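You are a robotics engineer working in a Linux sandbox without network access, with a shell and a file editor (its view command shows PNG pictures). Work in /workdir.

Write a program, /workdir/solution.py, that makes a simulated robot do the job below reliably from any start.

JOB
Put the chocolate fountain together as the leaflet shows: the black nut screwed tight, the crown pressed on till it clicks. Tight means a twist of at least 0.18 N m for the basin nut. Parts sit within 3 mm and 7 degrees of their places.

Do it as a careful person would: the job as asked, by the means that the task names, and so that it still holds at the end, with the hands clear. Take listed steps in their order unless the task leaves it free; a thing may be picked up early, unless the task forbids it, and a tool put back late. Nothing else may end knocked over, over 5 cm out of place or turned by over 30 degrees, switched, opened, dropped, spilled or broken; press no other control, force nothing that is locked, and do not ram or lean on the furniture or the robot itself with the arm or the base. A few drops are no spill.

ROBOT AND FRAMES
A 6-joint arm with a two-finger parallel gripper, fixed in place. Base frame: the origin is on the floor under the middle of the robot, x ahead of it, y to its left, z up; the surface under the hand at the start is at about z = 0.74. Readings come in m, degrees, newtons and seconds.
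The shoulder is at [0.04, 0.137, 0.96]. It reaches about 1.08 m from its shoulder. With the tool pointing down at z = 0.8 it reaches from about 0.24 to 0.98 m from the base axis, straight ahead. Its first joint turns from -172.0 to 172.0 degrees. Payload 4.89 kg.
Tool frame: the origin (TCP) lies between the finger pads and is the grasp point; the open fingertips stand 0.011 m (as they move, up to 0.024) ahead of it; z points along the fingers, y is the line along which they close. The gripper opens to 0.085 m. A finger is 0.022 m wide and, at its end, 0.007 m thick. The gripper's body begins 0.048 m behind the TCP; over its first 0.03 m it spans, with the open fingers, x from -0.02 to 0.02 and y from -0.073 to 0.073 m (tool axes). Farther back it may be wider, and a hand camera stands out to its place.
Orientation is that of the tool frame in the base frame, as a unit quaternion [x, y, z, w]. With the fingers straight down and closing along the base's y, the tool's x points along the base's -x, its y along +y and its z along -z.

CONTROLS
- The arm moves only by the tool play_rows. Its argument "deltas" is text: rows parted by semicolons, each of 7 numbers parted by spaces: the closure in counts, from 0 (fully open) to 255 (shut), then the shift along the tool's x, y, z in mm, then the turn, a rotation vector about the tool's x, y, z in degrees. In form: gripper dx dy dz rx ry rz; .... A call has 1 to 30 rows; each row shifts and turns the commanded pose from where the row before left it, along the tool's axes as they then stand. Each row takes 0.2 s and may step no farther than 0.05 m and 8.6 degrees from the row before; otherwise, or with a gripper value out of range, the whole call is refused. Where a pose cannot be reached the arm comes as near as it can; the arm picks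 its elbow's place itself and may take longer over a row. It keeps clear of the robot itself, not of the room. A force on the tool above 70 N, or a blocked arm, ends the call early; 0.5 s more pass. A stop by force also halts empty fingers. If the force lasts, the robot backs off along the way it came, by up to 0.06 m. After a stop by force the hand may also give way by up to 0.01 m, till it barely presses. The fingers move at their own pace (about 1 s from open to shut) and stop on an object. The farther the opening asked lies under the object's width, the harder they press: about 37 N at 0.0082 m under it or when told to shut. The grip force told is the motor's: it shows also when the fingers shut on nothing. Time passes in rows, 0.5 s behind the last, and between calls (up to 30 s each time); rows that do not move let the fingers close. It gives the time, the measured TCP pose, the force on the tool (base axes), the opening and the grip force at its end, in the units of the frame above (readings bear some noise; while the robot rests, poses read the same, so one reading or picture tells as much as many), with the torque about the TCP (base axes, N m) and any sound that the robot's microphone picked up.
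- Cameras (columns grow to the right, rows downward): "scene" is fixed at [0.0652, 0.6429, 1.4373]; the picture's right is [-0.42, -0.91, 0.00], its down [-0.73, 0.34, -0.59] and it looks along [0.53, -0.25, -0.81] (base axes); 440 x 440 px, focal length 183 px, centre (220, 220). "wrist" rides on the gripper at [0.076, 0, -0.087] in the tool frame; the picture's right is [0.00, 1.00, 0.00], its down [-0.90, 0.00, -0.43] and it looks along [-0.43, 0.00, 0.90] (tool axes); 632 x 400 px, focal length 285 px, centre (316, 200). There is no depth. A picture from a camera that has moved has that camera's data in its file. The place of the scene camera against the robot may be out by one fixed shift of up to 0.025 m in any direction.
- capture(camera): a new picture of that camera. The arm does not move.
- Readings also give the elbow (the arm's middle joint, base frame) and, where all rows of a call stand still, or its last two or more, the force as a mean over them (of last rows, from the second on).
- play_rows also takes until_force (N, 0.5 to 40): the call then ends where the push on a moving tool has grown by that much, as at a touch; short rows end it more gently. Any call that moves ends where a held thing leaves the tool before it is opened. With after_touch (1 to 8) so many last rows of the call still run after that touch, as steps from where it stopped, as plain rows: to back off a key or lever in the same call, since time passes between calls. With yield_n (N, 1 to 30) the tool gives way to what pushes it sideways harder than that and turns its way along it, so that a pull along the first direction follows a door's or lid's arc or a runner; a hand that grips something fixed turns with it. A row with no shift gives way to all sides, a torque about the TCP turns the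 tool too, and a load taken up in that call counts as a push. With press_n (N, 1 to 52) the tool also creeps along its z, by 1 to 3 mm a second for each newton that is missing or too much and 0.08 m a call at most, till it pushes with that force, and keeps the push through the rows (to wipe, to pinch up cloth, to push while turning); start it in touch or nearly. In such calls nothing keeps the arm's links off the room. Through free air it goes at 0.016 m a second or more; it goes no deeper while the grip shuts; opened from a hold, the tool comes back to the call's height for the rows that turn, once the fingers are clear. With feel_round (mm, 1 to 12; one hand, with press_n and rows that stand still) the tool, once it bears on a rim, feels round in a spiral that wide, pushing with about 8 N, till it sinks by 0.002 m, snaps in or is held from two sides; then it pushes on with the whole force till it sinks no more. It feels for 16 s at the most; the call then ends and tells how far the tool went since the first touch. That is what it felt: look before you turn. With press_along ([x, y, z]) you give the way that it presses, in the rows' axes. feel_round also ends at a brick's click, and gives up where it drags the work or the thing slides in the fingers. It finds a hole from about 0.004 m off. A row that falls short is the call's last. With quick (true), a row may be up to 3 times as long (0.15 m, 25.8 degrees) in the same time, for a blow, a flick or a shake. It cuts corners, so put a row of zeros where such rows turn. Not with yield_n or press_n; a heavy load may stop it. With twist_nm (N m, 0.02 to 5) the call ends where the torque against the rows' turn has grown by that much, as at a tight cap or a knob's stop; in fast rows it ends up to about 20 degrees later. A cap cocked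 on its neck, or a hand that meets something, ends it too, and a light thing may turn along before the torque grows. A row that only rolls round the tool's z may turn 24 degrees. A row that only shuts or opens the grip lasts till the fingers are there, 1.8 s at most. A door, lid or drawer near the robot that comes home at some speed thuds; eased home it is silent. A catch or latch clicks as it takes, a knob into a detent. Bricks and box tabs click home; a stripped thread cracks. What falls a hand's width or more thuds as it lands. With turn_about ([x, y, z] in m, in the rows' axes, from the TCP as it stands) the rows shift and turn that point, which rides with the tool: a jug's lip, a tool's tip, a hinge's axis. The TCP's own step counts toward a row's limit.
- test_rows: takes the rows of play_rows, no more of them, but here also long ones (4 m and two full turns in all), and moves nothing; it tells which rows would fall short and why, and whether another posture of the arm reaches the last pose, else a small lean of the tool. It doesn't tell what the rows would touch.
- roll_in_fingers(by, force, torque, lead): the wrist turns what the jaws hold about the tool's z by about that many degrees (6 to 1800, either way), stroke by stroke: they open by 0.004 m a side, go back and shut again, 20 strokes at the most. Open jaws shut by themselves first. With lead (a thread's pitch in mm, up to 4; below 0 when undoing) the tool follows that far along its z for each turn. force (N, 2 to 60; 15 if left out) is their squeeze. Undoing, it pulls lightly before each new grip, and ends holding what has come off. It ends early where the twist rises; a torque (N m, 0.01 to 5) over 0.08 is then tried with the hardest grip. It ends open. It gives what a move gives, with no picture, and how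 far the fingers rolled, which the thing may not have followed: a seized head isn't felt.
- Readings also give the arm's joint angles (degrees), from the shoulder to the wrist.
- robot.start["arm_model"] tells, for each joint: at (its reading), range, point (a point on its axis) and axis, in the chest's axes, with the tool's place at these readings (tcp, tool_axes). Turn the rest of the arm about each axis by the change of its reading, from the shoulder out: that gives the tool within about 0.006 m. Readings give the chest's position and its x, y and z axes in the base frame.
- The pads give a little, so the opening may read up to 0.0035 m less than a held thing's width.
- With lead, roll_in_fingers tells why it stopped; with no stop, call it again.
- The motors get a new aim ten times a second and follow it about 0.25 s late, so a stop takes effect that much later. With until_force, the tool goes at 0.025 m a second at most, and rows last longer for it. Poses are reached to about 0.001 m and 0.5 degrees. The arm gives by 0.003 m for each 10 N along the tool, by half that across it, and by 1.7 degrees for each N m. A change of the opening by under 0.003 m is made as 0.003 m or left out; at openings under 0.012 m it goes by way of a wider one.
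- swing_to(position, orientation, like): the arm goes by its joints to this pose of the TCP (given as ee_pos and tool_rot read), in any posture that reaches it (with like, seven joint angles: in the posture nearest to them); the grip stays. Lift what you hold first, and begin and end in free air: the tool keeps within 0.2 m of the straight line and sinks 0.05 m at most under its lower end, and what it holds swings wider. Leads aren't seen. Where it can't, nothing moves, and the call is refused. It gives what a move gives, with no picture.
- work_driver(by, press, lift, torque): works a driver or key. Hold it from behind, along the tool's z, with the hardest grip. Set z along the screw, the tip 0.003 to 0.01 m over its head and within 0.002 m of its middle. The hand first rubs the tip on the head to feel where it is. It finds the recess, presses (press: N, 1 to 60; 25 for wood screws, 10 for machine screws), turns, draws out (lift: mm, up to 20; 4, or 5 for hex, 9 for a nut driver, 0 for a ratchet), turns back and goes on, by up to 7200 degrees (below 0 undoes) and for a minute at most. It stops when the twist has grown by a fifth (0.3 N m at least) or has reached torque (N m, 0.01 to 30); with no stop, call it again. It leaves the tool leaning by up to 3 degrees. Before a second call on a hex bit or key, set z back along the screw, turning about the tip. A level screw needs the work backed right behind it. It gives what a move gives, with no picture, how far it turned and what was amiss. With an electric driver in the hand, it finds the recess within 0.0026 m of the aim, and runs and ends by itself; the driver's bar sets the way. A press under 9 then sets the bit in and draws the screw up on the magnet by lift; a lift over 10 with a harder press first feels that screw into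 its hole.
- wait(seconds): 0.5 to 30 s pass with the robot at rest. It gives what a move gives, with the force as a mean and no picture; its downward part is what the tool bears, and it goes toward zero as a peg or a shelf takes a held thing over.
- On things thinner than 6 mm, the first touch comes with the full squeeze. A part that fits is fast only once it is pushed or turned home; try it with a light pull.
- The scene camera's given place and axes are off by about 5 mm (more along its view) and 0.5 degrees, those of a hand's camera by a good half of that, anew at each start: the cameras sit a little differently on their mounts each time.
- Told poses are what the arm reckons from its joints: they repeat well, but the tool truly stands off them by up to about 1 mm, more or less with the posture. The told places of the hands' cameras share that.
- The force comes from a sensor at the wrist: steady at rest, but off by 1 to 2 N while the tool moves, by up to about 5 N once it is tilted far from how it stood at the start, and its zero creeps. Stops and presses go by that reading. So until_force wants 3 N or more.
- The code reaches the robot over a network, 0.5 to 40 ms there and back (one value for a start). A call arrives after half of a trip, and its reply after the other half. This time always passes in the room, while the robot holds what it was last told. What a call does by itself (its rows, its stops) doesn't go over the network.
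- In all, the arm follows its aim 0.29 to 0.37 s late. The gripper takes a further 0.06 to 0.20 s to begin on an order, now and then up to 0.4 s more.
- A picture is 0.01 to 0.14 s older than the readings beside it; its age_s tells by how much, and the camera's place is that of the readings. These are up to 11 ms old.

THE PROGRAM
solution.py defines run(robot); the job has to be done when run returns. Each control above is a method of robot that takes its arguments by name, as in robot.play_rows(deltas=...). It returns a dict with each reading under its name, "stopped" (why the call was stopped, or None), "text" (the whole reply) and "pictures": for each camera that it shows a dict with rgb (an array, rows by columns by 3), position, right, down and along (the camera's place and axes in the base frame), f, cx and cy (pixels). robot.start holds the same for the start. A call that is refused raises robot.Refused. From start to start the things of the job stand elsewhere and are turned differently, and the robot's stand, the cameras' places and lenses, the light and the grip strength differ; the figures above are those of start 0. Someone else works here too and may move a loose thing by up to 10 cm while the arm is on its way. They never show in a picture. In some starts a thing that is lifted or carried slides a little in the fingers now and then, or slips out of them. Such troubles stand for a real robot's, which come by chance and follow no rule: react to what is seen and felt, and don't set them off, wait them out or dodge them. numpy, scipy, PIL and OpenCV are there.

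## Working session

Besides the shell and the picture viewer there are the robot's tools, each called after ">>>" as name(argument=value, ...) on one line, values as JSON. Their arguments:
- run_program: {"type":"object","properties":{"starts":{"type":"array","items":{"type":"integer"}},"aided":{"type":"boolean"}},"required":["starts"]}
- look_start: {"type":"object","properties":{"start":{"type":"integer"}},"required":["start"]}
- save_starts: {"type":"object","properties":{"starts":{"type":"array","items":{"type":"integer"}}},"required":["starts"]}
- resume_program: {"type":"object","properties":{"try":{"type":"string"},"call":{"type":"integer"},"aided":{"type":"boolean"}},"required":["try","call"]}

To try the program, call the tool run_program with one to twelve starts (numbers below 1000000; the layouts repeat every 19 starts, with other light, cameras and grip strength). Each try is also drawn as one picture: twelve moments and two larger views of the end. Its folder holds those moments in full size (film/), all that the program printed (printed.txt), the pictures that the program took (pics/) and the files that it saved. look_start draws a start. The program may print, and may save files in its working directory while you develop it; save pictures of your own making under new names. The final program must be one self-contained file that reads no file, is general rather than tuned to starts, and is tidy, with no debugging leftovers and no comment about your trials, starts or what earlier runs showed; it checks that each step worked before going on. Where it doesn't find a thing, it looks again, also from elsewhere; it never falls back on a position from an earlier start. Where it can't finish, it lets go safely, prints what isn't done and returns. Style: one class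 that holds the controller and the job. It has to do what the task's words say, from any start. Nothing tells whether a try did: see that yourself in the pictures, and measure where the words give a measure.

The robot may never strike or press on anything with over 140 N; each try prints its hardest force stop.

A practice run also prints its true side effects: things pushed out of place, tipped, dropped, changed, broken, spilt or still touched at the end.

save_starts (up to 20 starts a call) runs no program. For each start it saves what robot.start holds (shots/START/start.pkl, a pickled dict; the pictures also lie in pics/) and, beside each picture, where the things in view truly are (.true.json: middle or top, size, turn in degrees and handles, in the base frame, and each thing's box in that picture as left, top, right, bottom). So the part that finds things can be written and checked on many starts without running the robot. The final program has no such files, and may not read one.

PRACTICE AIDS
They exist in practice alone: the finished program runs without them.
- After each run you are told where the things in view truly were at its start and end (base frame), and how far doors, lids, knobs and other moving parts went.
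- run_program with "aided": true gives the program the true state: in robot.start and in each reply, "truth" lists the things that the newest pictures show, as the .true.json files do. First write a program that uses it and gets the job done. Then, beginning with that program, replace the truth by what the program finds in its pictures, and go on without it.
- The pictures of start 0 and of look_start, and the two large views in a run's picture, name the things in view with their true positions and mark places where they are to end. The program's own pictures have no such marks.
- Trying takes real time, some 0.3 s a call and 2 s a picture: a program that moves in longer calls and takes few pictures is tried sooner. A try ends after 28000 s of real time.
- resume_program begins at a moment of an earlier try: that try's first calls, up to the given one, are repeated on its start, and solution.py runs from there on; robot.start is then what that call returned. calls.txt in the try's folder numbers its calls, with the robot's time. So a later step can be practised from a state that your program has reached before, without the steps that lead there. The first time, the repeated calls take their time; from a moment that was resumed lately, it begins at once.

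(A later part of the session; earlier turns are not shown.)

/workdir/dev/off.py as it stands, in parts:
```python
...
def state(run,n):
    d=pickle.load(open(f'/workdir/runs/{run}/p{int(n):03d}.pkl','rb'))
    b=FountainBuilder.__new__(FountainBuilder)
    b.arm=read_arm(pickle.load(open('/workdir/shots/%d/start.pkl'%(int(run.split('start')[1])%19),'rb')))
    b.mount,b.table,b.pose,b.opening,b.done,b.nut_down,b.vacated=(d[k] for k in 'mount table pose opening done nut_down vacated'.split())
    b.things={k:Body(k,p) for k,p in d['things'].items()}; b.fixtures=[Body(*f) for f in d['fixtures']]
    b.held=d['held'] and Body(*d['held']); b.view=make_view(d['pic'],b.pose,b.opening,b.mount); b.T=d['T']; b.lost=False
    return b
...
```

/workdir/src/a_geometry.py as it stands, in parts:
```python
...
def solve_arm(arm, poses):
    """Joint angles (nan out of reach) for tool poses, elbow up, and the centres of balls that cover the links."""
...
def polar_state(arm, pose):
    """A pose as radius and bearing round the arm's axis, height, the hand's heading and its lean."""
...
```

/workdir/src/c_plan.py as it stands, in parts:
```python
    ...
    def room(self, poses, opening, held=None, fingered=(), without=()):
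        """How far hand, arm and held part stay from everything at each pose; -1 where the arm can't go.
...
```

```bash
cd /workdir; cat src/e_job.py; sed -n 338,367p src/a_geometry.py; cat dev/make.sh
```

```text
    # ------------------------------------------------------------ handling the parts

    def pick(self, name):
        """Takes a part from where it is and lifts it clear."""
        for _ in range(6):
            pose, width, opening = self.plan_pick(name)
            along = (np.linalg.inv(self.things[name].pose) @ pose)[2, 3]
            grasp, lift = shifted(pose, -on_axis(self.things[name], along)), self.lift_for(self.things[name])

            def over(height):
                return shifted(grasp, on_axis(self.things[name], along) + height * UP)

            self.set_fingers(opening)
            if not self.confirm(name, over(lift)):
                continue
            self.travel(over(lift))
            if self.whereabouts(name) in ('moved', 'gone'):
                continue
            if not self.line(over(0.015), 0.005, until_force=TOUCH):
                self.line(over(0), 0.004, until_force=TOUCH)
            if self.whereabouts(name) == 'there' and np.linalg.norm((self.pose - over(0))[:3, 3]) < 6 * MM:
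                self.line(over(0), 0.004, until_force=TOUCH)
                self.set_fingers(0)
                if abs(self.opening - width) < 4 * MM:
                    part = self.things.pop(name)
                    self.held = moved(part, np.linalg.inv(self.pose))
                    self.vacated.append(middle_of(part))
                    self.rise(lift, 0.01)
                    if is_lying(part):
                        self.look()
                        self.measure_grip()
                    return
                self.lost = self.opening < 2 * MM or is_lying(self.things[name])
                self.set_fingers(opening)
            self.rise(lift)
            if self.lost:
                break
        raise RuntimeError(f'the {name} could not be taken')

    def release(self):
        """Opens the fingers and lifts the hand off the part."""
        part, self.held = moved(self.held, self.pose), None
        self.things[part.name] = part
        self.set_fingers(max(self.opening, STEPS[part.name].width) + RELEASE_OPENING)
        self.rise(self.lift_for(part))

    def set_down(self):
        """Puts the held part down again, to be taken anew."""
        for _ in range(3):
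            pose, before = self.plan_set_down(), self.held
            self.travel(shifted(pose, self.lift_for(moved(self.held, pose)) * UP))
            self.look()
            self.measure_grip()
            if astray(before, self.held) < 6 * MM:
                break
        self.let_down()

    def let_down(self):
        """Lowers the held part straight down till it rests, and lets go of it."""
        part = moved(self.held, self.pose)
        self.line(shifted(self.pose, (self.table - 0.01 - bottom_of(part)) * UP), 0.004, until_force=TOUCH)
        self.lost = tilt_of(part) > 5
        self.release()

    def put_on(self, name):
        """Carries the held part to the fountain and lowers it into its place; tells whether it is there."""
        step, misses = STEPS[name], 0
        for _ in range(6):
            fit = self.plan_fit(name, np.linalg.inv(self.held.pose), least=MM)
            if not fit or misses == 3 or self.opening > step.width + 3 * MM:
                return False
            hover = shifted(fit[1], (step.entry + HOVER - step.seat) * UP)
            if not self.confirm('base', hover):
                continue
            self.travel(self.aligned(hover, foot_of(self.things['base']) + (step.entry + HOVER) * UP))
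            if self.whereabouts('base') in ('moved', 'gone'):
                continue
            if self.lower(name):
                return True
            self.rise(max(hover[2, 3] - self.pose[2, 3], 0.01), 0.01)
            misses += 1
        return False

    def lower(self, name):
        """Lowers the held part by feel; tells whether it is down.

        The nut, where it catches, feels round for its post. Other parts are eased and moved away from the push.
        """
        step, aside = STEPS[name], np.zeros(3)

        def down_to(height, pace):
            goal = self.aligned(self.pose, foot_of(self.things['base']) + aside + height * UP)
            return self.line(goal, pace, until_force=TOUCH)

        for _ in range(4):
            free = np.array(self.reading['force'])
            now = foot_of(moved(self.held, self.pose))[2] - foot_of(self.things['base'])[2]
            stages = sorted([step.entry + 3 * MM, step.seat + 0.04], reverse=True)
            touched = (any(down_to(height, 0.005) for height in stages if step.seat < height < now - 5 * MM)
                       or down_to(step.seat - 5 * MM, 0.003))
            push = (self.reading['force'] - free) * [1, 1, 0]
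            state = self.whereabouts('base')
            part = moved(self.held, self.pose)
            high = foot_of(part)[2] - foot_of(self.things['base'])[2] - step.seat
            if state == 'moved' or apart(part, self.things['base']) > 5 * MM or high < -3.5 * MM or tilt_of(part) > 8:
                return False
            if high < (4 if name == 'crown' else 2.5) * MM:
                return True
            if touched and name == 'nut':
                self.play([self.pose] * 10, press_n=6, feel_round=2, press_along=(-UP @ self.pose[:3, :3]).tolist())
            elif touched:
                self.rise(4 * MM, 0.004)
                aside = aside + 0.8 * MM * push / max(np.linalg.norm(push), 1)
        return high < step.entry - step.seat - 0.01

    def press_crown(self, since):
        """Presses the held crown down till it clicks, and tells whether it did."""
        for _ in range(3):
            if self.clicked(since):
                break
            self.line(shifted(self.pose, -4 * MM * UP), MM, until_force=12)
        return self.clicked(since)

    def clicked(self, since):
        return any('snap' in sound or 'click' in sound for sound in self.sounds[since:])

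    def tighten(self):
        """Screws the nut down from above, then tries its twist; tells whether it is tight and in its place."""
        opening, grasp = STEPS['nut'].width + RELEASE_OPENING, grasps_for('nut')[0].pose
        self.set_fingers(opening)
        fit = self.plan_fit('nut', grasp, least=MM)
        if not fit:
            raise RuntimeError('no room to turn the nut')
        relative = shifted(fit[1], -foot_of(self.things['base']))
        if not self.confirm('base', shifted(fit[1], 0.04 * UP)):
            return False
        self.travel(shifted(relative, foot_of(self.things['base']) + 0.03 * UP))
        self.line(shifted(relative, foot_of(self.things['base']) + 0.5 * MM * UP), 0.004, until_force=TOUCH)
        tight = self.whereabouts('base') != 'moved' and self.screw_down() and self.twist_holds()
        self.set_fingers(opening)
        self.rise(0.04)
        self.nut_down = self.nut_down or tight
        return self.measure_seat('nut', self.pose) and tight

    def screw_down(self):
        lowest = self.pose[2, 3] - (foot_of(self.things['nut']) - foot_of(self.things['base']))[2] + NUT_HOME - MM
        for _ in range(4):
            lead = NUT_PITCH if self.pose[2, 3] > lowest else 0.01
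            if self.note(self.robot.roll_in_fingers(by=720, lead=lead, torque=NUT_TWIST))['stopped']:
                return True
        return False

    def twist_holds(self):
        """Turns the gripped nut on slowly, and tells whether it bears the twist asked for."""
        self.rise(MM)
        self.set_fingers(0)
        turns = [self.pose @ pose_of(axes=turn(math.radians(angle) * UP)) for angle in range(1, 26)]
        return abs(self.opening - STEPS['nut'].width) < 4 * MM and bool(self.play(turns, twist_nm=0.2))

    # ------------------------------------------------------------ the whole

    def install(self, name):
        """One attempt to bring a part from wherever it is to its place; tells whether it is there."""
        if self.lost:
            self.find_lost(name)
        if not self.held:
            self.pick(name)
        since = len(self.sounds)
        if not self.put_on(name):
            self.set_down()
            return False
        fast = name != 'crown' or self.press_crown(since)
        self.release()
        return self.measure_seat(name, self.pose) and fast

    def attempt(self, action, *arguments):
        """What the action gives, or False if it runs into trouble."""
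        try:
            return action(*arguments)
        except (RuntimeError, self.robot.Refused) as trouble:
            print(f'Trouble: {trouble}.')
            return False

    def find_lost(self, name):
        """Looks for a part that has gone astray: on the table, else on the fountain."""
        self.set_fingers(STEPS[name].width + SPARE_OPENING)
        self.rise(0.04)
        self.things[name] = moved(self.things[name], pose_of((self.table - bottom_of(self.things[name])) * UP))
        if not self.search(name):
            fit = next(filter(None, (self.plan_fit(name, grasp.pose) for grasp in grasps_for(name))), None)
            self.lost = not fit
            if fit:
                self.measure_seat(name, shifted(fit[1], self.lift_for(self.seated(name)) * UP))
            if self.lost:
                raise RuntimeError(f'the {name} is nowhere to be seen')
        self.lost = False

    def assemble(self):
        self.survey()
        for name in STEPS:
            if not any(self.attempt(self.install, name) for _ in range(14)):
                raise RuntimeError(f'the {name} would not go on')
            if name == 'nut' and not any(self.attempt(self.tighten) for _ in range(6)):
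                raise RuntimeError('the nut would not come tight')
            self.done.append(name)
            print(f'The {name} is in place.')

    def build(self):
        """Does the job as far as it can be done, and ends with the hand empty and out of the way."""
        self.attempt(self.assemble)
        for way_down in (self.set_down, self.let_down):
            if self.held:
                self.attempt(way_down)
        self.attempt(self.withdraw)
        missing = [name for name in STEPS if name not in self.done]
        print(f'Not done: {", ".join(missing)}.' if missing else 'The fountain is together.')

    def withdraw(self):
        radius, bearing = polar_state(self.arm, self.pose)[:2]
        self.travel(polar_poses(self.arm, np.array([[min(radius, 0.5), bearing, self.table + 0.4, 0, 0, 0]]))[0])


def run(robot):
    FountainBuilder(robot).build()


def grasps_for(name, tight=False):
    """The ways to hold a part, with the tool's pose in its frame: the usual ones, or those for a `tight` spot."""
    step = STEPS[name]

    def leaning(lean, tips, aside=None, depth=0, width=step.width):
        """The hand leans about its closing line; the part's axis crosses the pads `depth` behind their ends."""
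        axes, tip = turn([0, math.radians(lean), 0]) @ FINGERS_DOWN, fingertip(width)
        position = -axes @ [np.clip(lean / 45, -1, 1) * 7 * MM if aside is None else aside, 0, tip - depth]
        position[2] = tips - (axes @ [np.sign(lean) * 11 * MM, 0, tip])[2]
        return Grasp(pose_of(position, axes), width, abs(lean) / (45 if lean > 0 else 30))

    if name == 'basin':
        poses = [pose_of([0, side * 78.5 * MM, step.tips], turn([-side * math.radians(9), 0, 0]) @ FINGERS_DOWN)
                 for side in (-1, 1)]
        return [Grasp(pose @ pose_of(-fingertip(step.width) * UP), step.width, 0) for pose in poses]
    if not tight:
        grasps = [leaning(lean, step.tips) for lean in (0, 10, 20, 30, 38, 45, 52, 60, -10, -20, -30, -45, -62)]
    elif name in SECTIONS:
        grasps = [leaning(lean, tips * MM, 0, 6 * MM, width * MM)
                  for width, tips in SECTIONS[name] for lean in (50, 70, 90, -50, -70, -90)]
    else:
        grasps = [leaning(lean, size_of(name)[1] - 10 * MM, aside * MM)
                  for lean, aside in grid(np.arange(-70, 71, 7), [-8, 0, 8])]
    if name == 'crown':
        upside_down = pose_of(size_of(name)[1] * UP, FINGERS_DOWN)
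        grasps += [Grasp(upside_down @ leaning(lean, 1.5 * MM).pose, step.width, (180 - abs(lean)) / 10)
                   for lean in (-70, -62, -52, 52, -40, 40)]
    return grasps
cd /workdir; cat src/*.py > solution.py; [ "$1" = clean ] || cat dev/debug.py >> solution.py; [ "$1" = drops ] && cat dev/drops.py >> solution.py; python3 -m py_compile solution.py && wc -l solution.py
```

>>> run_program(starts=[49,54,55,56,57,58], aided=true)

```text
start 49: the program ran to its end; ended at 627 s after 250 calls; force stops 0; side effects: none; picture: runs/029_start49/film.png
truly, at the start (base frame, m): fountain base middle [0.442, 0.509, 0.788], turned -158.0 degrees; fountain basin middle [0.2, 0.492, 0.761], turned -103.0 degrees; fountain tower middle [0.204, 0.645, 0.819], turned 38.0 degrees; white auger middle [0.675, 0.712, 0.835], turned -73.0 degrees; large fountain tier middle [0.692, 0.58, 0.761], turned -171.0 degrees; medium fountain tier middle [0.518, 0.698, 0.758], turned 146.0 degrees; small fountain tier middle [0.373, 0.7, 0.756], turned -86.0 degrees; basin nut middle [0.472, 0.33, 0.746], turned -180.0 degrees; fountain crown middle [0.123, 0.762, 0.756], turned 25.0 degrees
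truly, at the end (base frame, m): fountain base middle [0.443, 0.509, 0.788], turned -158.0 degrees; fountain basin middle [0.444, 0.506, 0.836], turned -122.0 degrees; fountain tower middle [0.444, 0.507, 0.897], turned 17.0 degrees; white auger middle [0.444, 0.506, 0.908], turned -73.0 degrees; large fountain tier middle [0.445, 0.507, 0.869], turned 142.0 degrees; medium fountain tier middle [0.444, 0.507, 0.907], turned 49.0 degrees; small fountain tier middle [0.445, 0.507, 0.942], turned -40.0 degrees; fountain crown middle [0.444, 0.507, 0.982], turned -13.0 degrees
truly, parts that move: pink box lid flap turns from 90 (shut) to 0 (open) degrees: 0 at the start, 0 to 0 on the way, 0 at the end; pink box left lid wing turns from 90 (shut) to 0 (open) degrees: 0 at the start, 0 to 0 on the way, 0 at the end; pink box lid turns from 90 (shut) to 0 (open) degrees: 0 at the start, 0 to 0 on the way, 0 at the end; pink box right lid wing turns from 90 (shut) to 0 (open) degrees: 0 at the start, 0 to 0 on the way, 0 at the end
The basin is in place.
The nut is in place.
The tower is in place.
The auger is in place.
Trouble: the large tier slipped out of the fingers.
Trouble: the large tier slipped out of the fingers.
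The large tier is in place.
The medium tier is in place.
The small tier is in place.
The crown is in place.
The fountain is together.

start 54: the program ran to its end; ended at 602 s after 238 calls; force stops 0; side effects: none; picture: runs/029_start54/film.png
truly, at the start (base frame, m): fountain base middle [0.395, 0.657, 0.788], turned -1.0 degrees; fountain basin middle [0.125, 0.629, 0.761], turned -115.0 degrees; fountain tower middle [0.236, 0.814, 0.819], turned 37.0 degrees; white auger middle [0.667, 0.784, 0.835], turned -99.0 degrees; large fountain tier middle [0.571, 0.451, 0.761], turned 15.0 degrees; medium fountain tier middle [0.561, 0.667, 0.758], turned -167.0 degrees; small fountain tier middle [0.517, 0.797, 0.756], turned -76.0 degrees; basin nut middle [0.687, 0.689, 0.746], turned 89.0 degrees; fountain crown middle [0.066, 0.833, 0.756], turned 37.0 degrees; pink box lid flap middle [-0.04, 0.49, 0.741], turned to 0.0 degrees (shut 90.0, open 0.0); pink box lid middle [-0.142, 0.49, 0.741], turned to 0.0 degrees (shut 90.0, open 0.0); pink box right lid wing middle [-0.139, 0.393, 0.741], turned to 0.0 degrees (shut 90.0, open 0.0); pink box left lid wing middle [-0.139, 0.587, 0.741], turned to 0.0 degrees (shut 90.0, open 0.0); pink box back wall middle [-0.249, 0.49, 0.741], turned to -0.0 degrees (shut 90.0, open 0.0); pink box right back ear middle [-0.25, 0.383, 0.741], turned to 0.0 degrees (shut 90.0, open 0.0); pink box left back ear middle [-0.25, 0.597, 0.741], turned to 0.0 degrees (shut 90.0, open 0.0)
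truly, at the end (base frame, m): fountain base middle [0.395, 0.656, 0.788], turned -1.0 degrees; fountain basin middle [0.395, 0.661, 0.836], turned -142.0 degrees; fountain tower middle [0.394, 0.66, 0.897], turned 22.0 degrees; white auger middle [0.395, 0.66, 0.908], turned -90.0 degrees; large fountain tier middle [0.394, 0.66, 0.869], turned 38.0 degrees; medium fountain tier middle [0.394, 0.66, 0.908], turned 155.0 degrees; small fountain tier middle [0.394, 0.66, 0.943], turned -151.0 degrees; fountain crown middle [0.394, 0.66, 0.982], turned 7.0 degrees
truly, parts that move: pink box lid flap turns from 90 (shut) to 0 (open) degrees: 0 at the start, 0 to 0 on the way, 0 at the end; pink box lid turns from 90 (shut) to 0 (open) degrees: 0 at the start, 0 to 0 on the way, 0 at the end; pink box right lid wing turns from 90 (shut) to 0 (open) degrees: 0 at the start, 0 to 0 on the way, 0 at the end; pink box left lid wing turns from 90 (shut) to 0 (open) degrees: 0 at the start, 0 to 0 on the way, 0 at the end; pink box back wall turns from 90 (shut) to 0 (open) degrees: -0 at the start, -0 to -0 on the way, -0 at the end; pink box right back ear turns from 90 (shut) to 0 (open) degrees: 0 at the start, 0 to 0 on the way, 0 at the end; pink box left back ear turns from 90 (shut) to 0 (open) degrees: 0 at the start, 0 to 0 on the way, 0 at the end; pink box right side turns from 90 (shut) to 0 (open) degrees: -0 at the start, -0 to -0 on the way, -0 at the end
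The basin is in place.
The nut is in place.
The tower is in place.
The auger is in place.
The large tier is in place.
Trouble: the medium tier slipped out of the fingers.
The medium tier is in place.
The small tier is in place.
The crown is in place.
The fountain is together.

start 55: the program ran to its end; ended at 585 s after 222 calls; force stops 0; side effects: none; picture: runs/029_start55/film.png
truly, at the start (base frame, m): fountain base middle [0.384, 0.444, 0.788], turned 23.0 degrees; fountain basin middle [0.156, 0.539, 0.761], turned 176.0 degrees; fountain tower middle [0.264, 0.708, 0.819], turned -89.0 degrees; white auger middle [0.668, 0.71, 0.835], turned -117.0 degrees; large fountain tier middle [0.633, 0.577, 0.761], turned 91.0 degrees; medium fountain tier middle [0.493, 0.663, 0.758], turned -90.0 degrees; small fountain tier middle [0.351, 0.612, 0.756], turned -16.0 degrees; basin nut middle [0.571, 0.467, 0.746], turned 156.0 degrees; fountain crown middle [0.053, 0.776, 0.756], turned 160.0 degrees; pink box lid flap middle [-0.09, 0.39, 0.741], turned to 0.0 degrees (shut 90.0, open 0.0); pink box left lid wing middle [-0.189, 0.487, 0.741], turned to 0.0 degrees (shut 90.0, open 0.0); pink box lid middle [-0.192, 0.39, 0.741], turned to 0.0 degrees (shut 90.0, open 0.0); pink box right lid wing middle [-0.189, 0.293, 0.741], turned to 0.0 degrees (shut 90.0, open 0.0); pink box left back ear middle [-0.3, 0.497, 0.741], turned to 0.0 degrees (shut 90.0, open 0.0); pink box back wall middle [-0.299, 0.39, 0.741], turned to -0.0 degrees (shut 90.0, open 0.0)
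truly, at the end (base frame, m): fountain basin middle [0.383, 0.447, 0.836], turned 148.0 degrees; white auger middle [0.383, 0.447, 0.908], turned -118.0 degrees; large fountain tier middle [0.383, 0.447, 0.869], turned 46.0 degrees; medium fountain tier middle [0.383, 0.447, 0.907], turned -173.0 degrees; small fountain tier middle [0.383, 0.447, 0.943], turned 82.0 degrees; fountain crown middle [0.383, 0.447, 0.982], turned 114.0 degrees
truly, parts that move: pink box lid flap turns from 90 (shut) to 0 (open) degrees: 0 at the start, 0 to 0 on the way, 0 at the end; pink box left lid wing turns from 90 (shut) to 0 (open) degrees: 0 at the start, 0 to 0 on the way, 0 at the end; pink box lid turns from 90 (shut) to 0 (open) degrees: 0 at the start, 0 to 0 on the way, 0 at the end; pink box right lid wing turns from 90 (shut) to 0 (open) degrees: 0 at the start, 0 to 0 on the way, 0 at the end; pink box left back ear turns from 90 (shut) to 0 (open) degrees: 0 at the start, 0 to 0 on the way, 0 at the end; pink box back wall turns from 90 (shut) to 0 (open) degrees: -0 at the start, -0 to -0 on the way, -0 at the end
The basin is in place.
The nut is in place.
The tower is in place.
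The auger is in place.
The large tier is in place.
The medium tier is in place.
The small tier is in place.
The crown is in place.
The fountain is together.

start 56: the program ran to its end; ended at 1095 s after 1203 calls; force stops 0; side effects: none; picture: runs/029_start56/film.png
truly, at the start (base frame, m): fountain base middle [0.307, 0.449, 0.788], turned 14.0 degrees; fountain basin middle [0.065, 0.559, 0.761], turned -101.0 degrees; fountain tower middle [0.041, 0.72, 0.819], turned 0.0 degrees; white auger middle [0.62, 0.673, 0.835], turned -118.0 degrees; large fountain tier middle [0.593, 0.451, 0.761], turned 119.0 degrees; medium fountain tier middle [0.488, 0.636, 0.758], turned -115.0 degrees; small fountain tier middle [0.266, 0.668, 0.756], turned -84.0 degrees; fountain crown middle [0.143, 0.731, 0.756], turned -96.0 degrees; pink box lid flap middle [-0.14, 0.39, 0.741], turned to 0.0 degrees (shut 90.0, open 0.0); pink box left lid wing middle [-0.239, 0.487, 0.741], turned to 0.0 degrees (shut 90.0, open 0.0); pink box lid middle [-0.242, 0.39, 0.741], turned to 0.0 degrees (shut 90.0, open 0.0); pink box right lid wing middle [-0.239, 0.293, 0.741], turned to 0.0 degrees (shut 90.0, open 0.0); pink box back wall middle [-0.349, 0.39, 0.741], turned to -0.0 degrees (shut 90.0, open 0.0); pink box left back ear middle [-0.35, 0.497, 0.741], turned to 0.0 degrees (shut 90.0, open 0.0); pink box right back ear middle [-0.35, 0.283, 0.741], turned to 0.0 degrees (shut 90.0, open 0.0); pink box middle [-0.462, 0.39, 0.741], turned -90.0 degrees
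truly, at the end (base frame, m): fountain base middle [0.307, 0.449, 0.788], turned 14.0 degrees; fountain basin middle [0.065, 0.559, 0.761], turned -101.0 degrees; fountain tower middle [0.041, 0.72, 0.819], turned 0.0 degrees; white auger middle [0.62, 0.673, 0.835], turned -118.0 degrees; large fountain tier middle [0.593, 0.451, 0.761], turned 119.0 degrees; medium fountain tier middle [0.488, 0.636, 0.758], turned -115.0 degrees; small fountain tier middle [0.266, 0.668, 0.756], turned -84.0 degrees; basin nut middle [0.442, 0.477, 0.746], turned -123.0 degrees; fountain crown middle [0.143, 0.731, 0.756], turned -96.0 degrees
truly, parts that move: pink box lid flap turns from 90 (shut) to 0 (open) degrees: 0 at the start, 0 to 0 on the way, 0 at the end; pink box left lid wing turns from 90 (shut) to 0 (open) degrees: 0 at the start, 0 to 0 on the way, 0 at the end; pink box lid turns from 90 (shut) to 0 (open) degrees: 0 at the start, 0 to 0 on the way, 0 at the end; pink box right lid wing turns from 90 (shut) to 0 (open) degrees: 0 at the start, 0 to 0 on the way, 0 at the end; pink box back wall turns from 90 (shut) to 0 (open) degrees: -0 at the start, -0 to -0 on the way, -0 at the end; pink box left back ear turns from 90 (shut) to 0 (open) degrees: 0 at the start, 0 to 0 on the way, 0 at the end; pink box right back ear turns from 90 (shut) to 0 (open) degrees: 0 at the start, 0 to 0 on the way, 0 at the end
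Trouble: the basin could not be taken.
Trouble: the basin could not be taken.
Trouble: the basin could not be taken.
Trouble: the basin could not be taken.
Trouble: the basin could not be taken.
Trouble: the basin could not be taken.
Trouble: the basin could not be taken.
Trouble: the basin could not be taken.
Trouble: the basin could not be taken.
Trouble: the basin could not be taken.
Trouble: the basin could not be taken.
Trouble: the basin could not be taken.
Trouble: the basin could not be taken.
Trouble: the basin could not be taken.
Trouble: the basin would not go on.
Not done: basin, nut, tower, auger, large tier, medium tier, small tier, crown.

start 57: the program ran to its end; ended at 577 s after 225 calls; force stops 0; side effects: none; picture: runs/029_start57/film.png
truly, at the start (base frame, m): fountain base middle [0.492, 0.537, 0.788], turned -12.0 degrees; fountain basin middle [0.223, 0.529, 0.761], turned -45.0 degrees; fountain tower middle [0.386, 0.692, 0.819], turned 11.0 degrees; white auger middle [0.809, 0.721, 0.835], turned -95.0 degrees; large fountain tier middle [0.766, 0.494, 0.761], turned 36.0 degrees; medium fountain tier middle [0.689, 0.673, 0.758], turned -81.0 degrees; small fountain tier middle [0.542, 0.691, 0.756], turned 176.0 degrees; fountain crown middle [0.182, 0.787, 0.756], turned -41.0 degrees; pink box left lid wing middle [-0.039, 0.487, 0.741], turned to 0.0 degrees (shut 90.0, open 0.0); pink box lid middle [-0.042, 0.39, 0.741], turned to 0.0 degrees (shut 90.0, open 0.0); pink box lid flap middle [0.06, 0.39, 0.741], turned to 0.0 degrees (shut 90.0, open 0.0); pink box left back ear middle [-0.15, 0.497, 0.741], turned to 0.0 degrees (shut 90.0, open 0.0); pink box back wall middle [-0.149, 0.39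, 0.741], turned to -0.0 degrees (shut 90.0, open 0.0); pink box right lid wing middle [-0.039, 0.293, 0.741], turned to 0.0 degrees (shut 90.0, open 0.0); pink box right back ear middle [-0.15, 0.283, 0.741], turned to 0.0 degrees (shut 90.0, open 0.0); box leaflet middle [-0.26, 0.709, 0.873], turned 0.0 degrees
truly, at the end (base frame, m): fountain base middle [0.491, 0.537, 0.788], turned -18.0 degrees; fountain basin middle [0.492, 0.54, 0.836], turned -66.0 degrees; fountain tower middle [0.492, 0.54, 0.897], turned -4.0 degrees; white auger middle [0.491, 0.54, 0.908], turned -102.0 degrees; large fountain tier middle [0.492, 0.54, 0.869], turned 36.0 degrees; medium fountain tier middle [0.492, 0.54, 0.908], turned -138.0 degrees; small fountain tier middle [0.492, 0.54, 0.943], turned -170.0 degrees; fountain crown middle [0.492, 0.54, 0.982], turned -78.0 degrees
truly, parts that move: pink box left lid wing turns from 90 (shut) to 0 (open) degrees: 0 at the start, 0 to 0 on the way, 0 at the end; pink box lid turns from 90 (shut) to 0 (open) degrees: 0 at the start, 0 to 0 on the way, 0 at the end; pink box lid flap turns from 90 (shut) to 0 (open) degrees: 0 at the start, 0 to 0 on the way, 0 at the end; pink box left back ear turns from 90 (shut) to 0 (open) degrees: 0 at the start, 0 to 0 on the way, 0 at the end; pink box back wall turns from 90 (shut) to 0 (open) degrees: -0 at the start, -0 to -0 on the way, -0 at the end; pink box right lid wing turns from 90 (shut) to 0 (open) degrees: 0 at the start, 0 to 0 on the way, 0 at the end; pink box right back ear turns from 90 (shut) to 0 (open) degrees: 0 at the start, 0 to 0 on the way, 0 at the end; pink box left side turns from 90 (shut) to 0 (open) degrees: 0 at the start, 0 to 0 on the way, 0 at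 the end
The basin is in place.
The nut is in place.
The tower is in place.
The auger is in place.
The large tier is in place.
The medium tier is in place.
The small tier is in place.
The crown is in place.
The fountain is together.

start 58: the program ran to its end; ended at 572 s after 219 calls; force stops 0; side effects: none; picture: runs/029_start58/film.png
truly, at the start (base frame, m): fountain base middle [0.755, -0.069, 0.788], turned -123.0 degrees; fountain basin middle [0.676, 0.134, 0.761], turned 128.0 degrees; fountain tower middle [0.828, 0.218, 0.819], turned -139.0 degrees; white auger middle [1.13, -0.068, 0.835], turned -136.0 degrees; large fountain tier middle [0.867, -0.229, 0.761], turned 15.0 degrees; medium fountain tier middle [0.95, -0.023, 0.758], turned -144.0 degrees; small fountain tier middle [0.794, 0.355, 0.756], turned -144.0 degrees; basin nut middle [1.057, -0.129, 0.746], turned -168.0 degrees; fountain crown middle [0.827, 0.063, 0.756], turned -14.0 degrees
truly, at the end (base frame, m): fountain base middle [0.754, -0.069, 0.788], turned -127.0 degrees; fountain basin middle [0.756, -0.071, 0.836], turned 114.0 degrees; fountain tower middle [0.756, -0.071, 0.897], turned -162.0 degrees; white auger middle [0.756, -0.07, 0.908], turned -154.0 degrees; large fountain tier middle [0.755, -0.071, 0.869], turned -15.0 degrees; medium fountain tier middle [0.756, -0.071, 0.907], turned -76.0 degrees; small fountain tier middle [0.756, -0.071, 0.943], turned -175.0 degrees; fountain crown middle [0.756, -0.071, 0.982], turned 39.0 degrees
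truly, parts that move: pink box lid flap turns from 90 (shut) to 0 (open) degrees: 0 at the start, 0 to 0 on the way, 0 at the end; pink box left lid wing turns from 90 (shut) to 0 (open) degrees: 0 at the start, 0 to 0 on the way, 0 at the end; pink box lid turns from 90 (shut) to 0 (open) degrees: 0 at the start, 0 to 0 on the way, 0 at the end; pink box right lid wing turns from 90 (shut) to 0 (open) degrees: 0 at the start, 0 to 0 on the way, 0 at the end; pink box left back ear turns from 90 (shut) to 0 (open) degrees: 0 at the start, 0 to 0 on the way, 0 at the end; pink box back wall turns from 90 (shut) to 0 (open) degrees: -0 at the start, -0 to -0 on the way, -0 at the end
The basin is in place.
The nut is in place.
The tower is in place.
The auger is in place.
The large tier is in place.
The medium tier is in place.
The small tier is in place.
The crown is in place.
The fountain is together.
```

```bash
cd /workdir; bash dev/lg.sh runs/029_start56 2>/dev/null | head -90; cat dev/lg.sh; cat dev/show.py; cat dev/off.py
```

```text
sed -e 's/the force on the tool changed by as much as was ask[ed]*/touch/' -e 's/whereabouts/w/' -e 's/stopped in row/row/' -e 's/^\( *\)\1/\1/' -e 's/  */ /2g' /workdir/runs/$1/log.txt | cut -c1-170
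exec(open('/workdir/dev/vis.py').read())
# usage: show.py RUN N[:thing] ...   (draws held + stack of thing)
run=sys.argv[1]; ims=[]
for a in sys.argv[2:]:
    n,_,name=a.partition(':'); name=name or 'base'
    d=pickle.load(open(f'/workdir/runs/{run}/p{int(n):03d}.pkl','rb'))
    v=make_view(d['pic'],d['pose'],d['opening'],d['mount'])
    T={k:Body(k,p) for k,p in d['things'].items()}
    b=[moved(Body(*d['held']),d['pose'])] if d['held'] else []
    ref=[T[k] for k in T if k.startswith(name)]
    st=[x for x in T.values() if ref and apart(x,ref[0])<0.02]
    im=draw(v,(b+st) if name!='none' else [],[x for x in T.values() if x.name not in [y.name for y in st]],sc=2)
    im=cv2.resize(im,None,fx=.75,fy=.75,interpolation=cv2.INTER_AREA)
    cv2.putText(im,a,(10,30),0,1,(255,255,0),2); ims.append(im)
sheet(ims,2)
import sys,pickle,time,glob,os
exec(''.join(open(f).read() for f in sorted(glob.glob('/workdir/src/*.py'))))
np.set_printoptions(suppress=True,precision=3,linewidth=200)
def state(run,n):
    d=pickle.load(open(f'/workdir/runs/{run}/p{int(n):03d}.pkl','rb'))
    b=FountainBuilder.__new__(FountainBuilder)
    b.arm=read_arm(pickle.load(open('/workdir/shots/%d/start.pkl'%(int(run.split('start')[1])%19),'rb')))
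    b.mount,b.table,b.pose,b.opening,b.done,b.nut_down,b.vacated=(d[k] for k in 'mount table pose opening done nut_down vacated'.split())
    b.things={k:Body(k,p) for k,p in d['things'].items()}; b.fixtures=[Body(*f) for f in d['fixtures']]
    b.held=d['held'] and Body(*d['held']); b.view=make_view(d['pic'],b.pose,b.opening,b.mount); b.T=d['T']; b.lost=False
    return b
def err(b,name):
    p=b.things[name]; t=b.T[name]; return 'err %s tilt %.0f/%s'%(((middle_of(p)-t['centre'])*1e3).round(1),tilt_of(p),t['tilt'])
```

View /workdir/runs/029_start56/film.png

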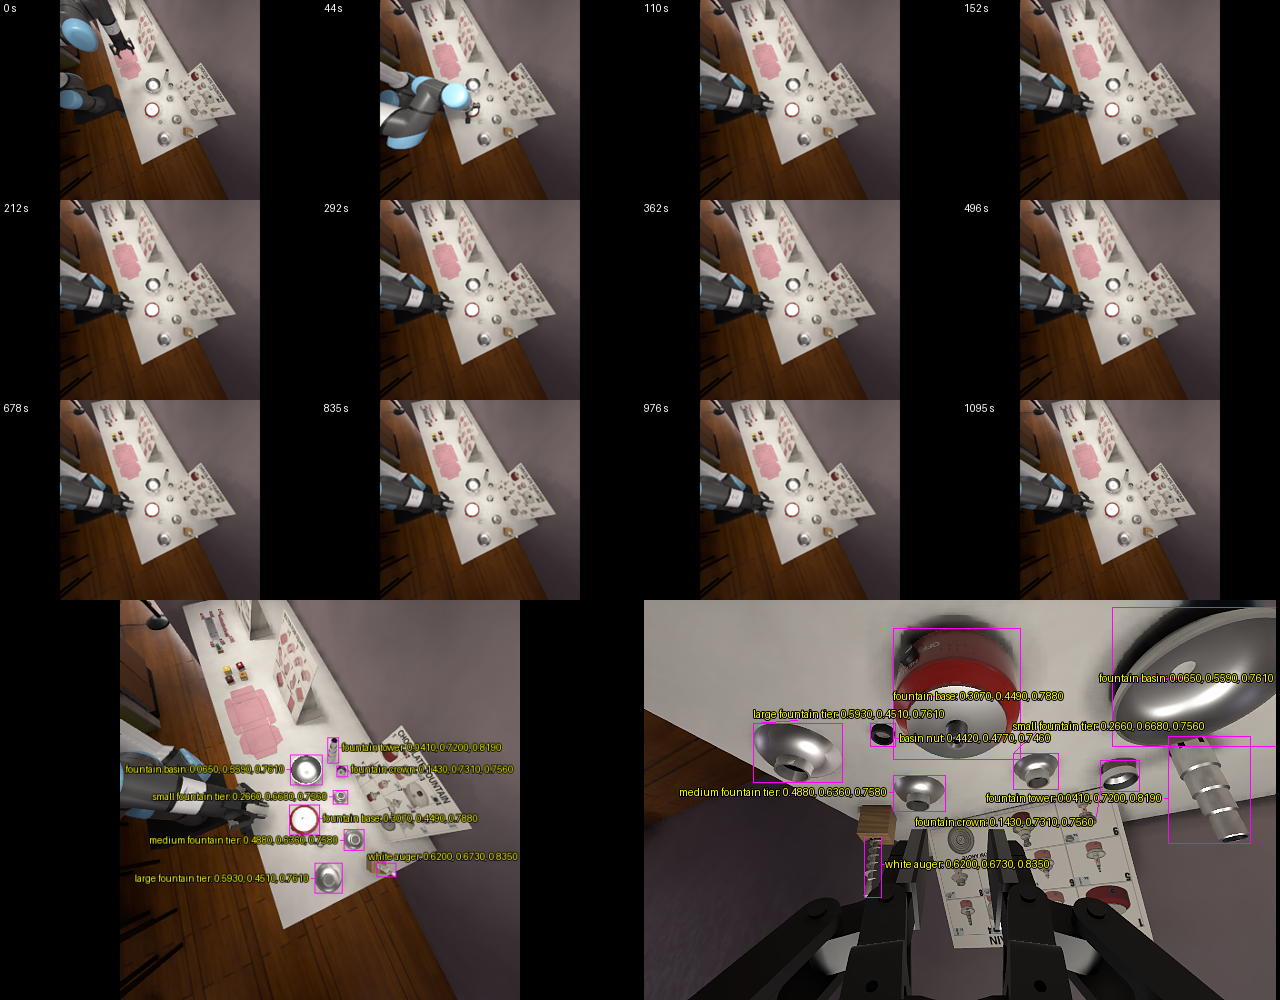

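```bash
cd /workdir; bash dev/lg.sh 029_start56 | head -70; sed -n 1,60p runs/029_start56/calls.txt | cut -c1-220
```

```text
survey p13 mount [ 76.1 0.7 -87.7] table 0.7416 fixtures 3 bas[0.4 0.8 2.2] bas[0.1 0.4 1.8] lar[0.5 0.1 1.4] tow[-0.2 1.4 1. ] med[0.1 0.4 1.9] sta[0.6 0.9 1.5] cro[-0.5
install basin c26 t48
 pick basin c26 t48
  plan_pick lean 0 width 7 spare 20 
  w p14 basin there 0.64/163 err[ 0.3 -1.2 3.2] 
  w p15 basin there 0.63/163 err[ 0.3 -1.2 3.2] 
  w p16 basin there 0.64/163 err[ 0.3 -1.2 3.2] 
  plan_pick lean 0 width 7 spare 20 
  w p17 basin there 0.64/163 err[ 0.3 -1.2 3.2] 
  w p18 basin there 0.64/163 err[ 0.3 -1.2 3.2] 
  w p19 basin there 0.64/163 err[ 0.3 -1.2 3.2] 
  plan_pick lean 0 width 7 spare 20 
  w p20 basin there 0.63/163 err[ 0.3 -1.2 3.2] 
  w p21 basin there 0.63/163 err[ 0.3 -1.2 3.2] 
  w p22 basin there 0.65/163 err[ 0.3 -1.1 3.2] 
  plan_pick lean 0 width 7 spare 20 
  w p23 basin there 0.64/163 err[ 0.3 -1.2 3.2] 
  w p24 basin there 0.64/163 err[ 0.3 -1.2 3.2] 
  w p25 basin there 0.63/163 err[ 0.3 -1.2 3.2] 
  plan_pick lean 0 width 7 spare 20 
  w p26 basin there 0.63/163 err[ 0.3 -1.2 3.2] 
  w p27 basin there 0.63/163 err[ 0.3 -1.2 3.2] 
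  w p28 basin there 0.64/163 err[ 0.3 -1.2 3.2] 
  plan_pick lean 0 width 7 spare 20 
  w p29 basin there 0.64/163 err[ 0.3 -1.2 3.2] 
  w p30 basin there 0.64/163 err[ 0.3 -1.2 3.2] 
  w p31 basin there 0.64/163 err[ 0.3 -1.2 3.2] 
  EXC pick RuntimeError('the basin could not be taken')
 EXC install RuntimeError('the basin could not be taken')
install basin c110 t151
 pick basin c110 t151
  plan_pick lean 0 width 7 spare 20 
  w p32 basin there 0.63/163 err[ 0.3 -1.2 3.2] 
  w p33 basin there 0.64/163 err[ 0.3 -1.2 3.2] 
  w p34 basin there 0.64/163 err[ 0.3 -1.2 3.2] 
  plan_pick lean 0 width 7 spare 20 
  w p35 basin there 0.64/163 err[ 0.3 -1.1 3.2] 
  w p36 basin there 0.64/163 err[ 0.3 -1.2 3.2] 
  w p37 basin there 0.64/163 err[ 0.3 -1.2 3.2] 
  plan_pick lean 0 width 7 spare 20 
  w p38 basin there 0.63/163 err[ 0.3 -1.2 3.2] 
  w p39 basin there 0.65/163 err[ 0.3 -1.2 3.2] 
  w p40 basin there 0.62/163 err[ 0.3 -1.2 3.2] 
  plan_pick lean 0 width 7 spare 20 
  w p41 basin there 0.63/163 err[ 0.3 -1.2 3.2] 
  w p42 basin there 0.63/163 err[ 0.3 -1.2 3.2] 
  w p43 basin there 0.64/163 err[ 0.3 -1.1 3.2] 
  plan_pick lean 0 width 7 spare 20 
  w p44 basin there 0.63/163 err[ 0.3 -1.2 3.2] 
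  w p45 basin there 0.64/163 err[ 0.3 -1.2 3.2] 
  w p46 basin there 0.63/163 err[ 0.3 -1.2 3.2] 
  plan_pick lean 0 width 7 spare 20 
  w p47 basin there 0.64/163 err[ 0.3 -1.2 3.2] 
  w p48 basin there 0.64/163 err[ 0.3 -1.2 3.2] 
  w p49 basin there 0.63/163 err[ 0.3 -1.2 3.2] 
  EXC pick RuntimeError('the basin could not be taken')
 EXC install RuntimeError('the basin could not be taken')
install basin c194 t224
 pick basin c194 t224
  plan_pick lean 0 width 7 spare 20 
  w p50 basin there 0.63/163 err[ 0.3 -1.2 3.2] 
  w p51 basin there 0.64/163 err[ 0.3 -1.2 3.2] 
  w p52 basin there 0.64/163 err[ 0.3 -1.2 3.2] 
  plan_pick lean 0 width 7 spare 20 
  w p53 basin there 0.65/163 err[ 0.3 -1.2 3.2] 
  w p54 basin there 0.64/163 err[ 0.3 -1.2 3.2] 
  w p55 basin there 0.64/163 err[ 0.3 -1.2 3.2] 
  plan_pick lean 0 width 7 spare 20 
  w p56 basin there 0.63/163 err[ 0.3 -1.2 3.2] 
  w p57 basin there 0.63/163 err[ 0.3 -1.2 3.2] 
1 3.8 s play_rows
2 3.8 s capture
3 6.3 s play_rows
4 6.3 s capture
5 10.7 s play_rows
6 10.7 s capture
7 13.5 s play_rows
8 13.5 s capture
9 16.3 s play_rows
10 16.3 s capture
11 19.2 s play_rows
12 19.2 s capture
13 22.3 s play_rows
14 22.3 s capture
15 26.2 s play_rows
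16 26.2 s capture
17 29.9 s play_rows
18 29.9 s capture
19 36.6 s play_rows
20 36.6 s capture
21 40.3 s play_rows
22 40.3 s capture
23 44.0 s play_rows
24 44.0 s capture
25 48.5 s play_rows
26 48.5 s capture
27 80.4 s play_rows
28 82.0 s play_rows
29 82.0 s capture
30 83.2 s play_rows
31 83.3 s capture
32 84.5 s play_rows
33 85.4 s play_rows
34 86.3 s play_rows
35 87.2 s play_rows
36 88.1 s play_rows
37 89.0 s play_rows
38 90.0 s play_rows
39 90.0 s capture
40 91.2 s play_rows
41 92.4 s play_rows
42 94.0 s play_rows
43 94.0 s capture
44 95.3 s play_rows
45 95.3 s capture
46 96.5 s play_rows
47 97.4 s play_rows
48 98.3 s play_rows
49 99.3 s play_rows
50 100.2 s play_rows
51 101.1 s play_rows
52 102.0 s play_rows
53 102.0 s capture
54 103.2 s play_rows
55 104.4 s play_rows
56 106.0 s play_rows
57 106.0 s capture
58 107.3 s play_rows
59 107.3 s capture
60 108.5 s play_rows
```

```bash
cd /workdir; cat dev/debug.py | head -90; cat > dev/t30.py <<'E'
exec(open('/workdir/dev/off.py').read())
for n in (11,12,13,14,15,16,17):
    b=state('029_start56',n)
    j,balls=solve_arm(b.arm,b.pose)
    print(n,b.pose[:3,3],b.pose[:3,2],np.degrees(j).round(0),polar_state(b.arm,b.pose), b.room(b.pose[None],b.opening))
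print(b.arm)
E
python dev/t30.py
```

```text
import pickle, time, traceback
LOG=open('log.txt','w'); np.set_printoptions(suppress=True,linewidth=200)
SHORT={'fountain base':'base','fountain basin':'basin','large fountain tier':'large tier','medium fountain tier':'medium tier','small fountain tier':'small tier','basin nut':'nut','fountain tower':'tower','fountain crown':'crown','white auger':'auger','auger stand':'stand'}
def say(*a): print(*a,file=LOG,flush=True)
class Proxy:
    def __init__(s,r): s.r=r; s.n=0; s.start=r.start; s.Refused=r.Refused
    def __getattr__(s,k):
        def f(**kw): s.n+=1; s.last=getattr(s.r,k)(**kw); return s.last
        return f
class Dbg(FountainBuilder):
    T={}; shots=0; depth=0
    def note(s,r):
        for t in r.get('truth') or []:
            if t['name'] in SHORT: s.T[SHORT[t['name']]]=t
        if r.get('stopped') or r.get('heard'): say('  '*s.depth+'  ! c%d'%s.robot.n,str(r.get('stopped'))[:70],r.get('heard') or '','F',r['force'],'Tz',r['ft_torque'][2],'gap',r['finger_gap'])
        return super().note(r)
    def look(s):
        prior=s.held; v=super().look(); s.shots+=1; r=s.robot.last
        for t in r.get('truth') or []:
            if t['name'] in SHORT: s.T[SHORT[t['name']]]=t
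        pickle.dump(dict(pic=r['pictures']['wrist'],T=dict(s.T),pose=s.pose,opening=s.opening,held=s.held and tuple(s.held),things={k:b.pose for k,b in s.things.items()},fixtures=[tuple(b) for b in s.fixtures],mount=s.mount,table=s.table,call=s.robot.n,done=list(s.done),nut_down=s.nut_down,vacated=list(s.vacated)),open(f'p{s.shots:03d}.pkl','wb'))
        return v
    def measure_grip(s):
        old=s.held; super().measure_grip(); p=[moved(s.held,s.pose)]; p=with_flights(s.sights([s.view],p),p); r=support(s.sights([s.view],p),p)[0]; d=np.linalg.inv(old.pose)@s.held.pose
        s.grip='g%.2f d%.1f a%.1f'%(r,np.linalg.norm((s.held.pose-old.pose)[:3]@[0,0,STEPS[old.name].tips,1])*1e3,np.degrees(np.arccos(min(1,d[2,2])))); return r
    def err(s,b):
        t=s.T.get(b.name)
        if not t: return ''
        c=foot_of(b)+b.pose[:3,2]*size_of(b.name)[1]/2+(-0.003*level(math.radians(t['yaw']+90)) if b.name=='base' else 0)
        return 'err%s tilt %.0f/%s'%(((c-t['centre'])*1e3).round(1),tilt_of(b),t['tilt'])
def wrap_(name,info):
    def f(s,*a,**k):
        t=time.process_time()
        if info is None: say('  '*s.depth+name,*[x for x in a if isinstance(x,str)],'c%d t%.0f'%(s.robot.n,s.reading['clock']))
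        s.depth+=1
        try: r=getattr(FountainBuilder,name)(s,*a,**k)
        except Exception as e: say('  '*s.depth+'EXC',name,repr(e)); raise
        finally: s.depth-=1
        if info: 
            m=info(s,r,*a)
            if m is not None: say('  '*s.depth+name,m,'(%.1fs)'%(time.process_time()-t) if time.process_time()-t>3 else '')
        elif r is not None: say('  '*s.depth+' ->',r)
        return r
    setattr(Dbg,name,f)
def sup(s,bs): return '%.2f/%d'%support(s.sights([s.view],bs),bs)
def hand(s):
    if not s.held: return ''
    p=moved(s.held,s.pose); return '| %s rel%s %s'%(s.grip,((foot_of(p)-foot_of(s.seated(p.name)))*1e3).round(1),s.err(p))
for n in 'install pick put_on lower set_down tighten screw_down twist_holds press_crown find_lost search withdraw'.split(): wrap_(n,None)
wrap_('survey',lambda s,r:'p%d mount %s table %.4f fixtures %d '%(s.shots,(s.mount[:3,3]*1e3).round(1),s.table,len(s.fixtures))+' '.join(k[:3]+s.err(b)[3:].split(' tilt')[0] for k,b in s.things.items()))
wrap_('whereabouts',lambda s,r,n:'p%d %s %s %s %s %s'%(s.shots,n,r,sup(s,s.stack(n)),s.err(s.things[n]).split(' tilt')[0],hand(s)))
wrap_('measure_seat',lambda s,r,n,p:'%s %s %s lost %s %s'%(n,r,sup(s,[s.things[n]]),s.lost,s.err(s.things[n])))
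wrap_('plan_pick',lambda s,r,n:'lean %.0f width %.0f spare %.0f'%(np.degrees(np.arctan2(-r[0][:3,0]@s.things[n].pose[:3,2],-r[0][:3,2]@s.things[n].pose[:3,2])),1e3*r[1],1e3*(r[2]-r[1])))
wrap_('locate',lambda s,r,g,*a:'p%d %s %s %s'%(s.shots,g[-1][-1].name,r,s.err(s.things[g[-1][-1].name]) if r else '') if s.fixtures and g and r else None)
wrap_('viewpoint',lambda s,r,p,b:None)
def run(robot):
    b=Dbg(Proxy(robot))
    try: b.build()
    except Exception: traceback.print_exc(file=LOG); LOG.flush(); raise
    say('END c%d t%.0f'%(b.robot.n,b.reading['clock']),b.done)
11 [0.308 0.452 0.96 ] [ 0.    -0.004 -1.   ] [ 46.   7. 111. 117.  90. -15.] [ 0.515  1.069  0.96  -0.002  0.002 -0.004] [0.05]
12 [0.308 0.452 0.96 ] [ 0. -0. -1.] [  46.    7.  111.  117.   90. -115.] [0.515 1.069 0.96  1.749 0.    0.   ] [0.05]
13 [0.251 0.349 1.01 ] [ 0.262  0.504 -0.823] [ 30. -31. 146. 145.  72. -28.] [ 0.398  1.07   1.01   0.017 -0.002  0.604] [0.03]
14 [0.251 0.349 1.01 ] [ 0.26   0.503 -0.824] [ 30. -31. 146. 145.  72. -28.] [ 0.398  1.071  1.01   0.017 -0.004  0.603] [0.03]
15 [0.251 0.349 1.01 ] [ 0.26   0.503 -0.824] [ 30. -31. 146. 145.  72. -28.] [ 0.398  1.071  1.01   0.017 -0.004  0.603] [0.03]
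16 [0.251 0.349 1.01 ] [ 0.26   0.503 -0.824] [ 30. -31. 146. 145.  72. -28.] [ 0.398  1.071  1.01   0.017 -0.004  0.603] [0.03]
17 [0.251 0.349 1.01 ] [ 0.26   0.503 -0.824] [ 30. -31. 146. 145.  72. -28.] [ 0.398  1.071  1.01   0.017 -0.004  0.603] [0.03]
Arm(shoulder=array([0.06, 0.  , 0.96]), upper=np.float64(0.424986265472201), fore=np.float64(0.3920174851002832), offset=np.float64(0.13406898), wrist=np.float64(0.10002084644299047), hand=np.float64(0.24202616000000005), limits=array([[-2.88 ,  2.88 ],
       [-1.571,  1.868],
       [ 0.244,  2.653],
       [-1.012,  4.625],
       [ 0.436,  2.705],
       [-2.915,  2.915]]))
```

```bash
cd /workdir; cat src/*.py > solution.py; cat >> solution.py <<'E'

def run(robot):
    print(robot.start['text'][:900])
    print({k:v for k,v in robot.start.items() if k not in('text','pictures','truth','arm_model')})
    for d in ('0 0 0 10 0 0 0','0 0 0 -10 0 0 0','0 10 0 0 0 0 0','0 -10 0 0 0 0 0','0 0 10 0 0 0 0','0 0 0 0 0 5 0','0 0 0 0 0 -5 0'):
        r=robot.test_rows(deltas=d); print(d,'TEST',r['text'][:400])
    r=robot.play_rows(deltas='0 0 0 10 0 0 0;0 0 0 10 0 0 0;0 0 0 10 0 0 0'); print(r['text'][:900]); print({k:v for k,v in r.items() if k not in('text','pictures','truth','arm_model')})
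    r=robot.play_rows(deltas='0 0 0 -10 0 0 0;0 0 0 -10 0 0 0;0 0 0 -10 0 0 0'); print(r['text'][:900])
E
```

```text
(no output)
```

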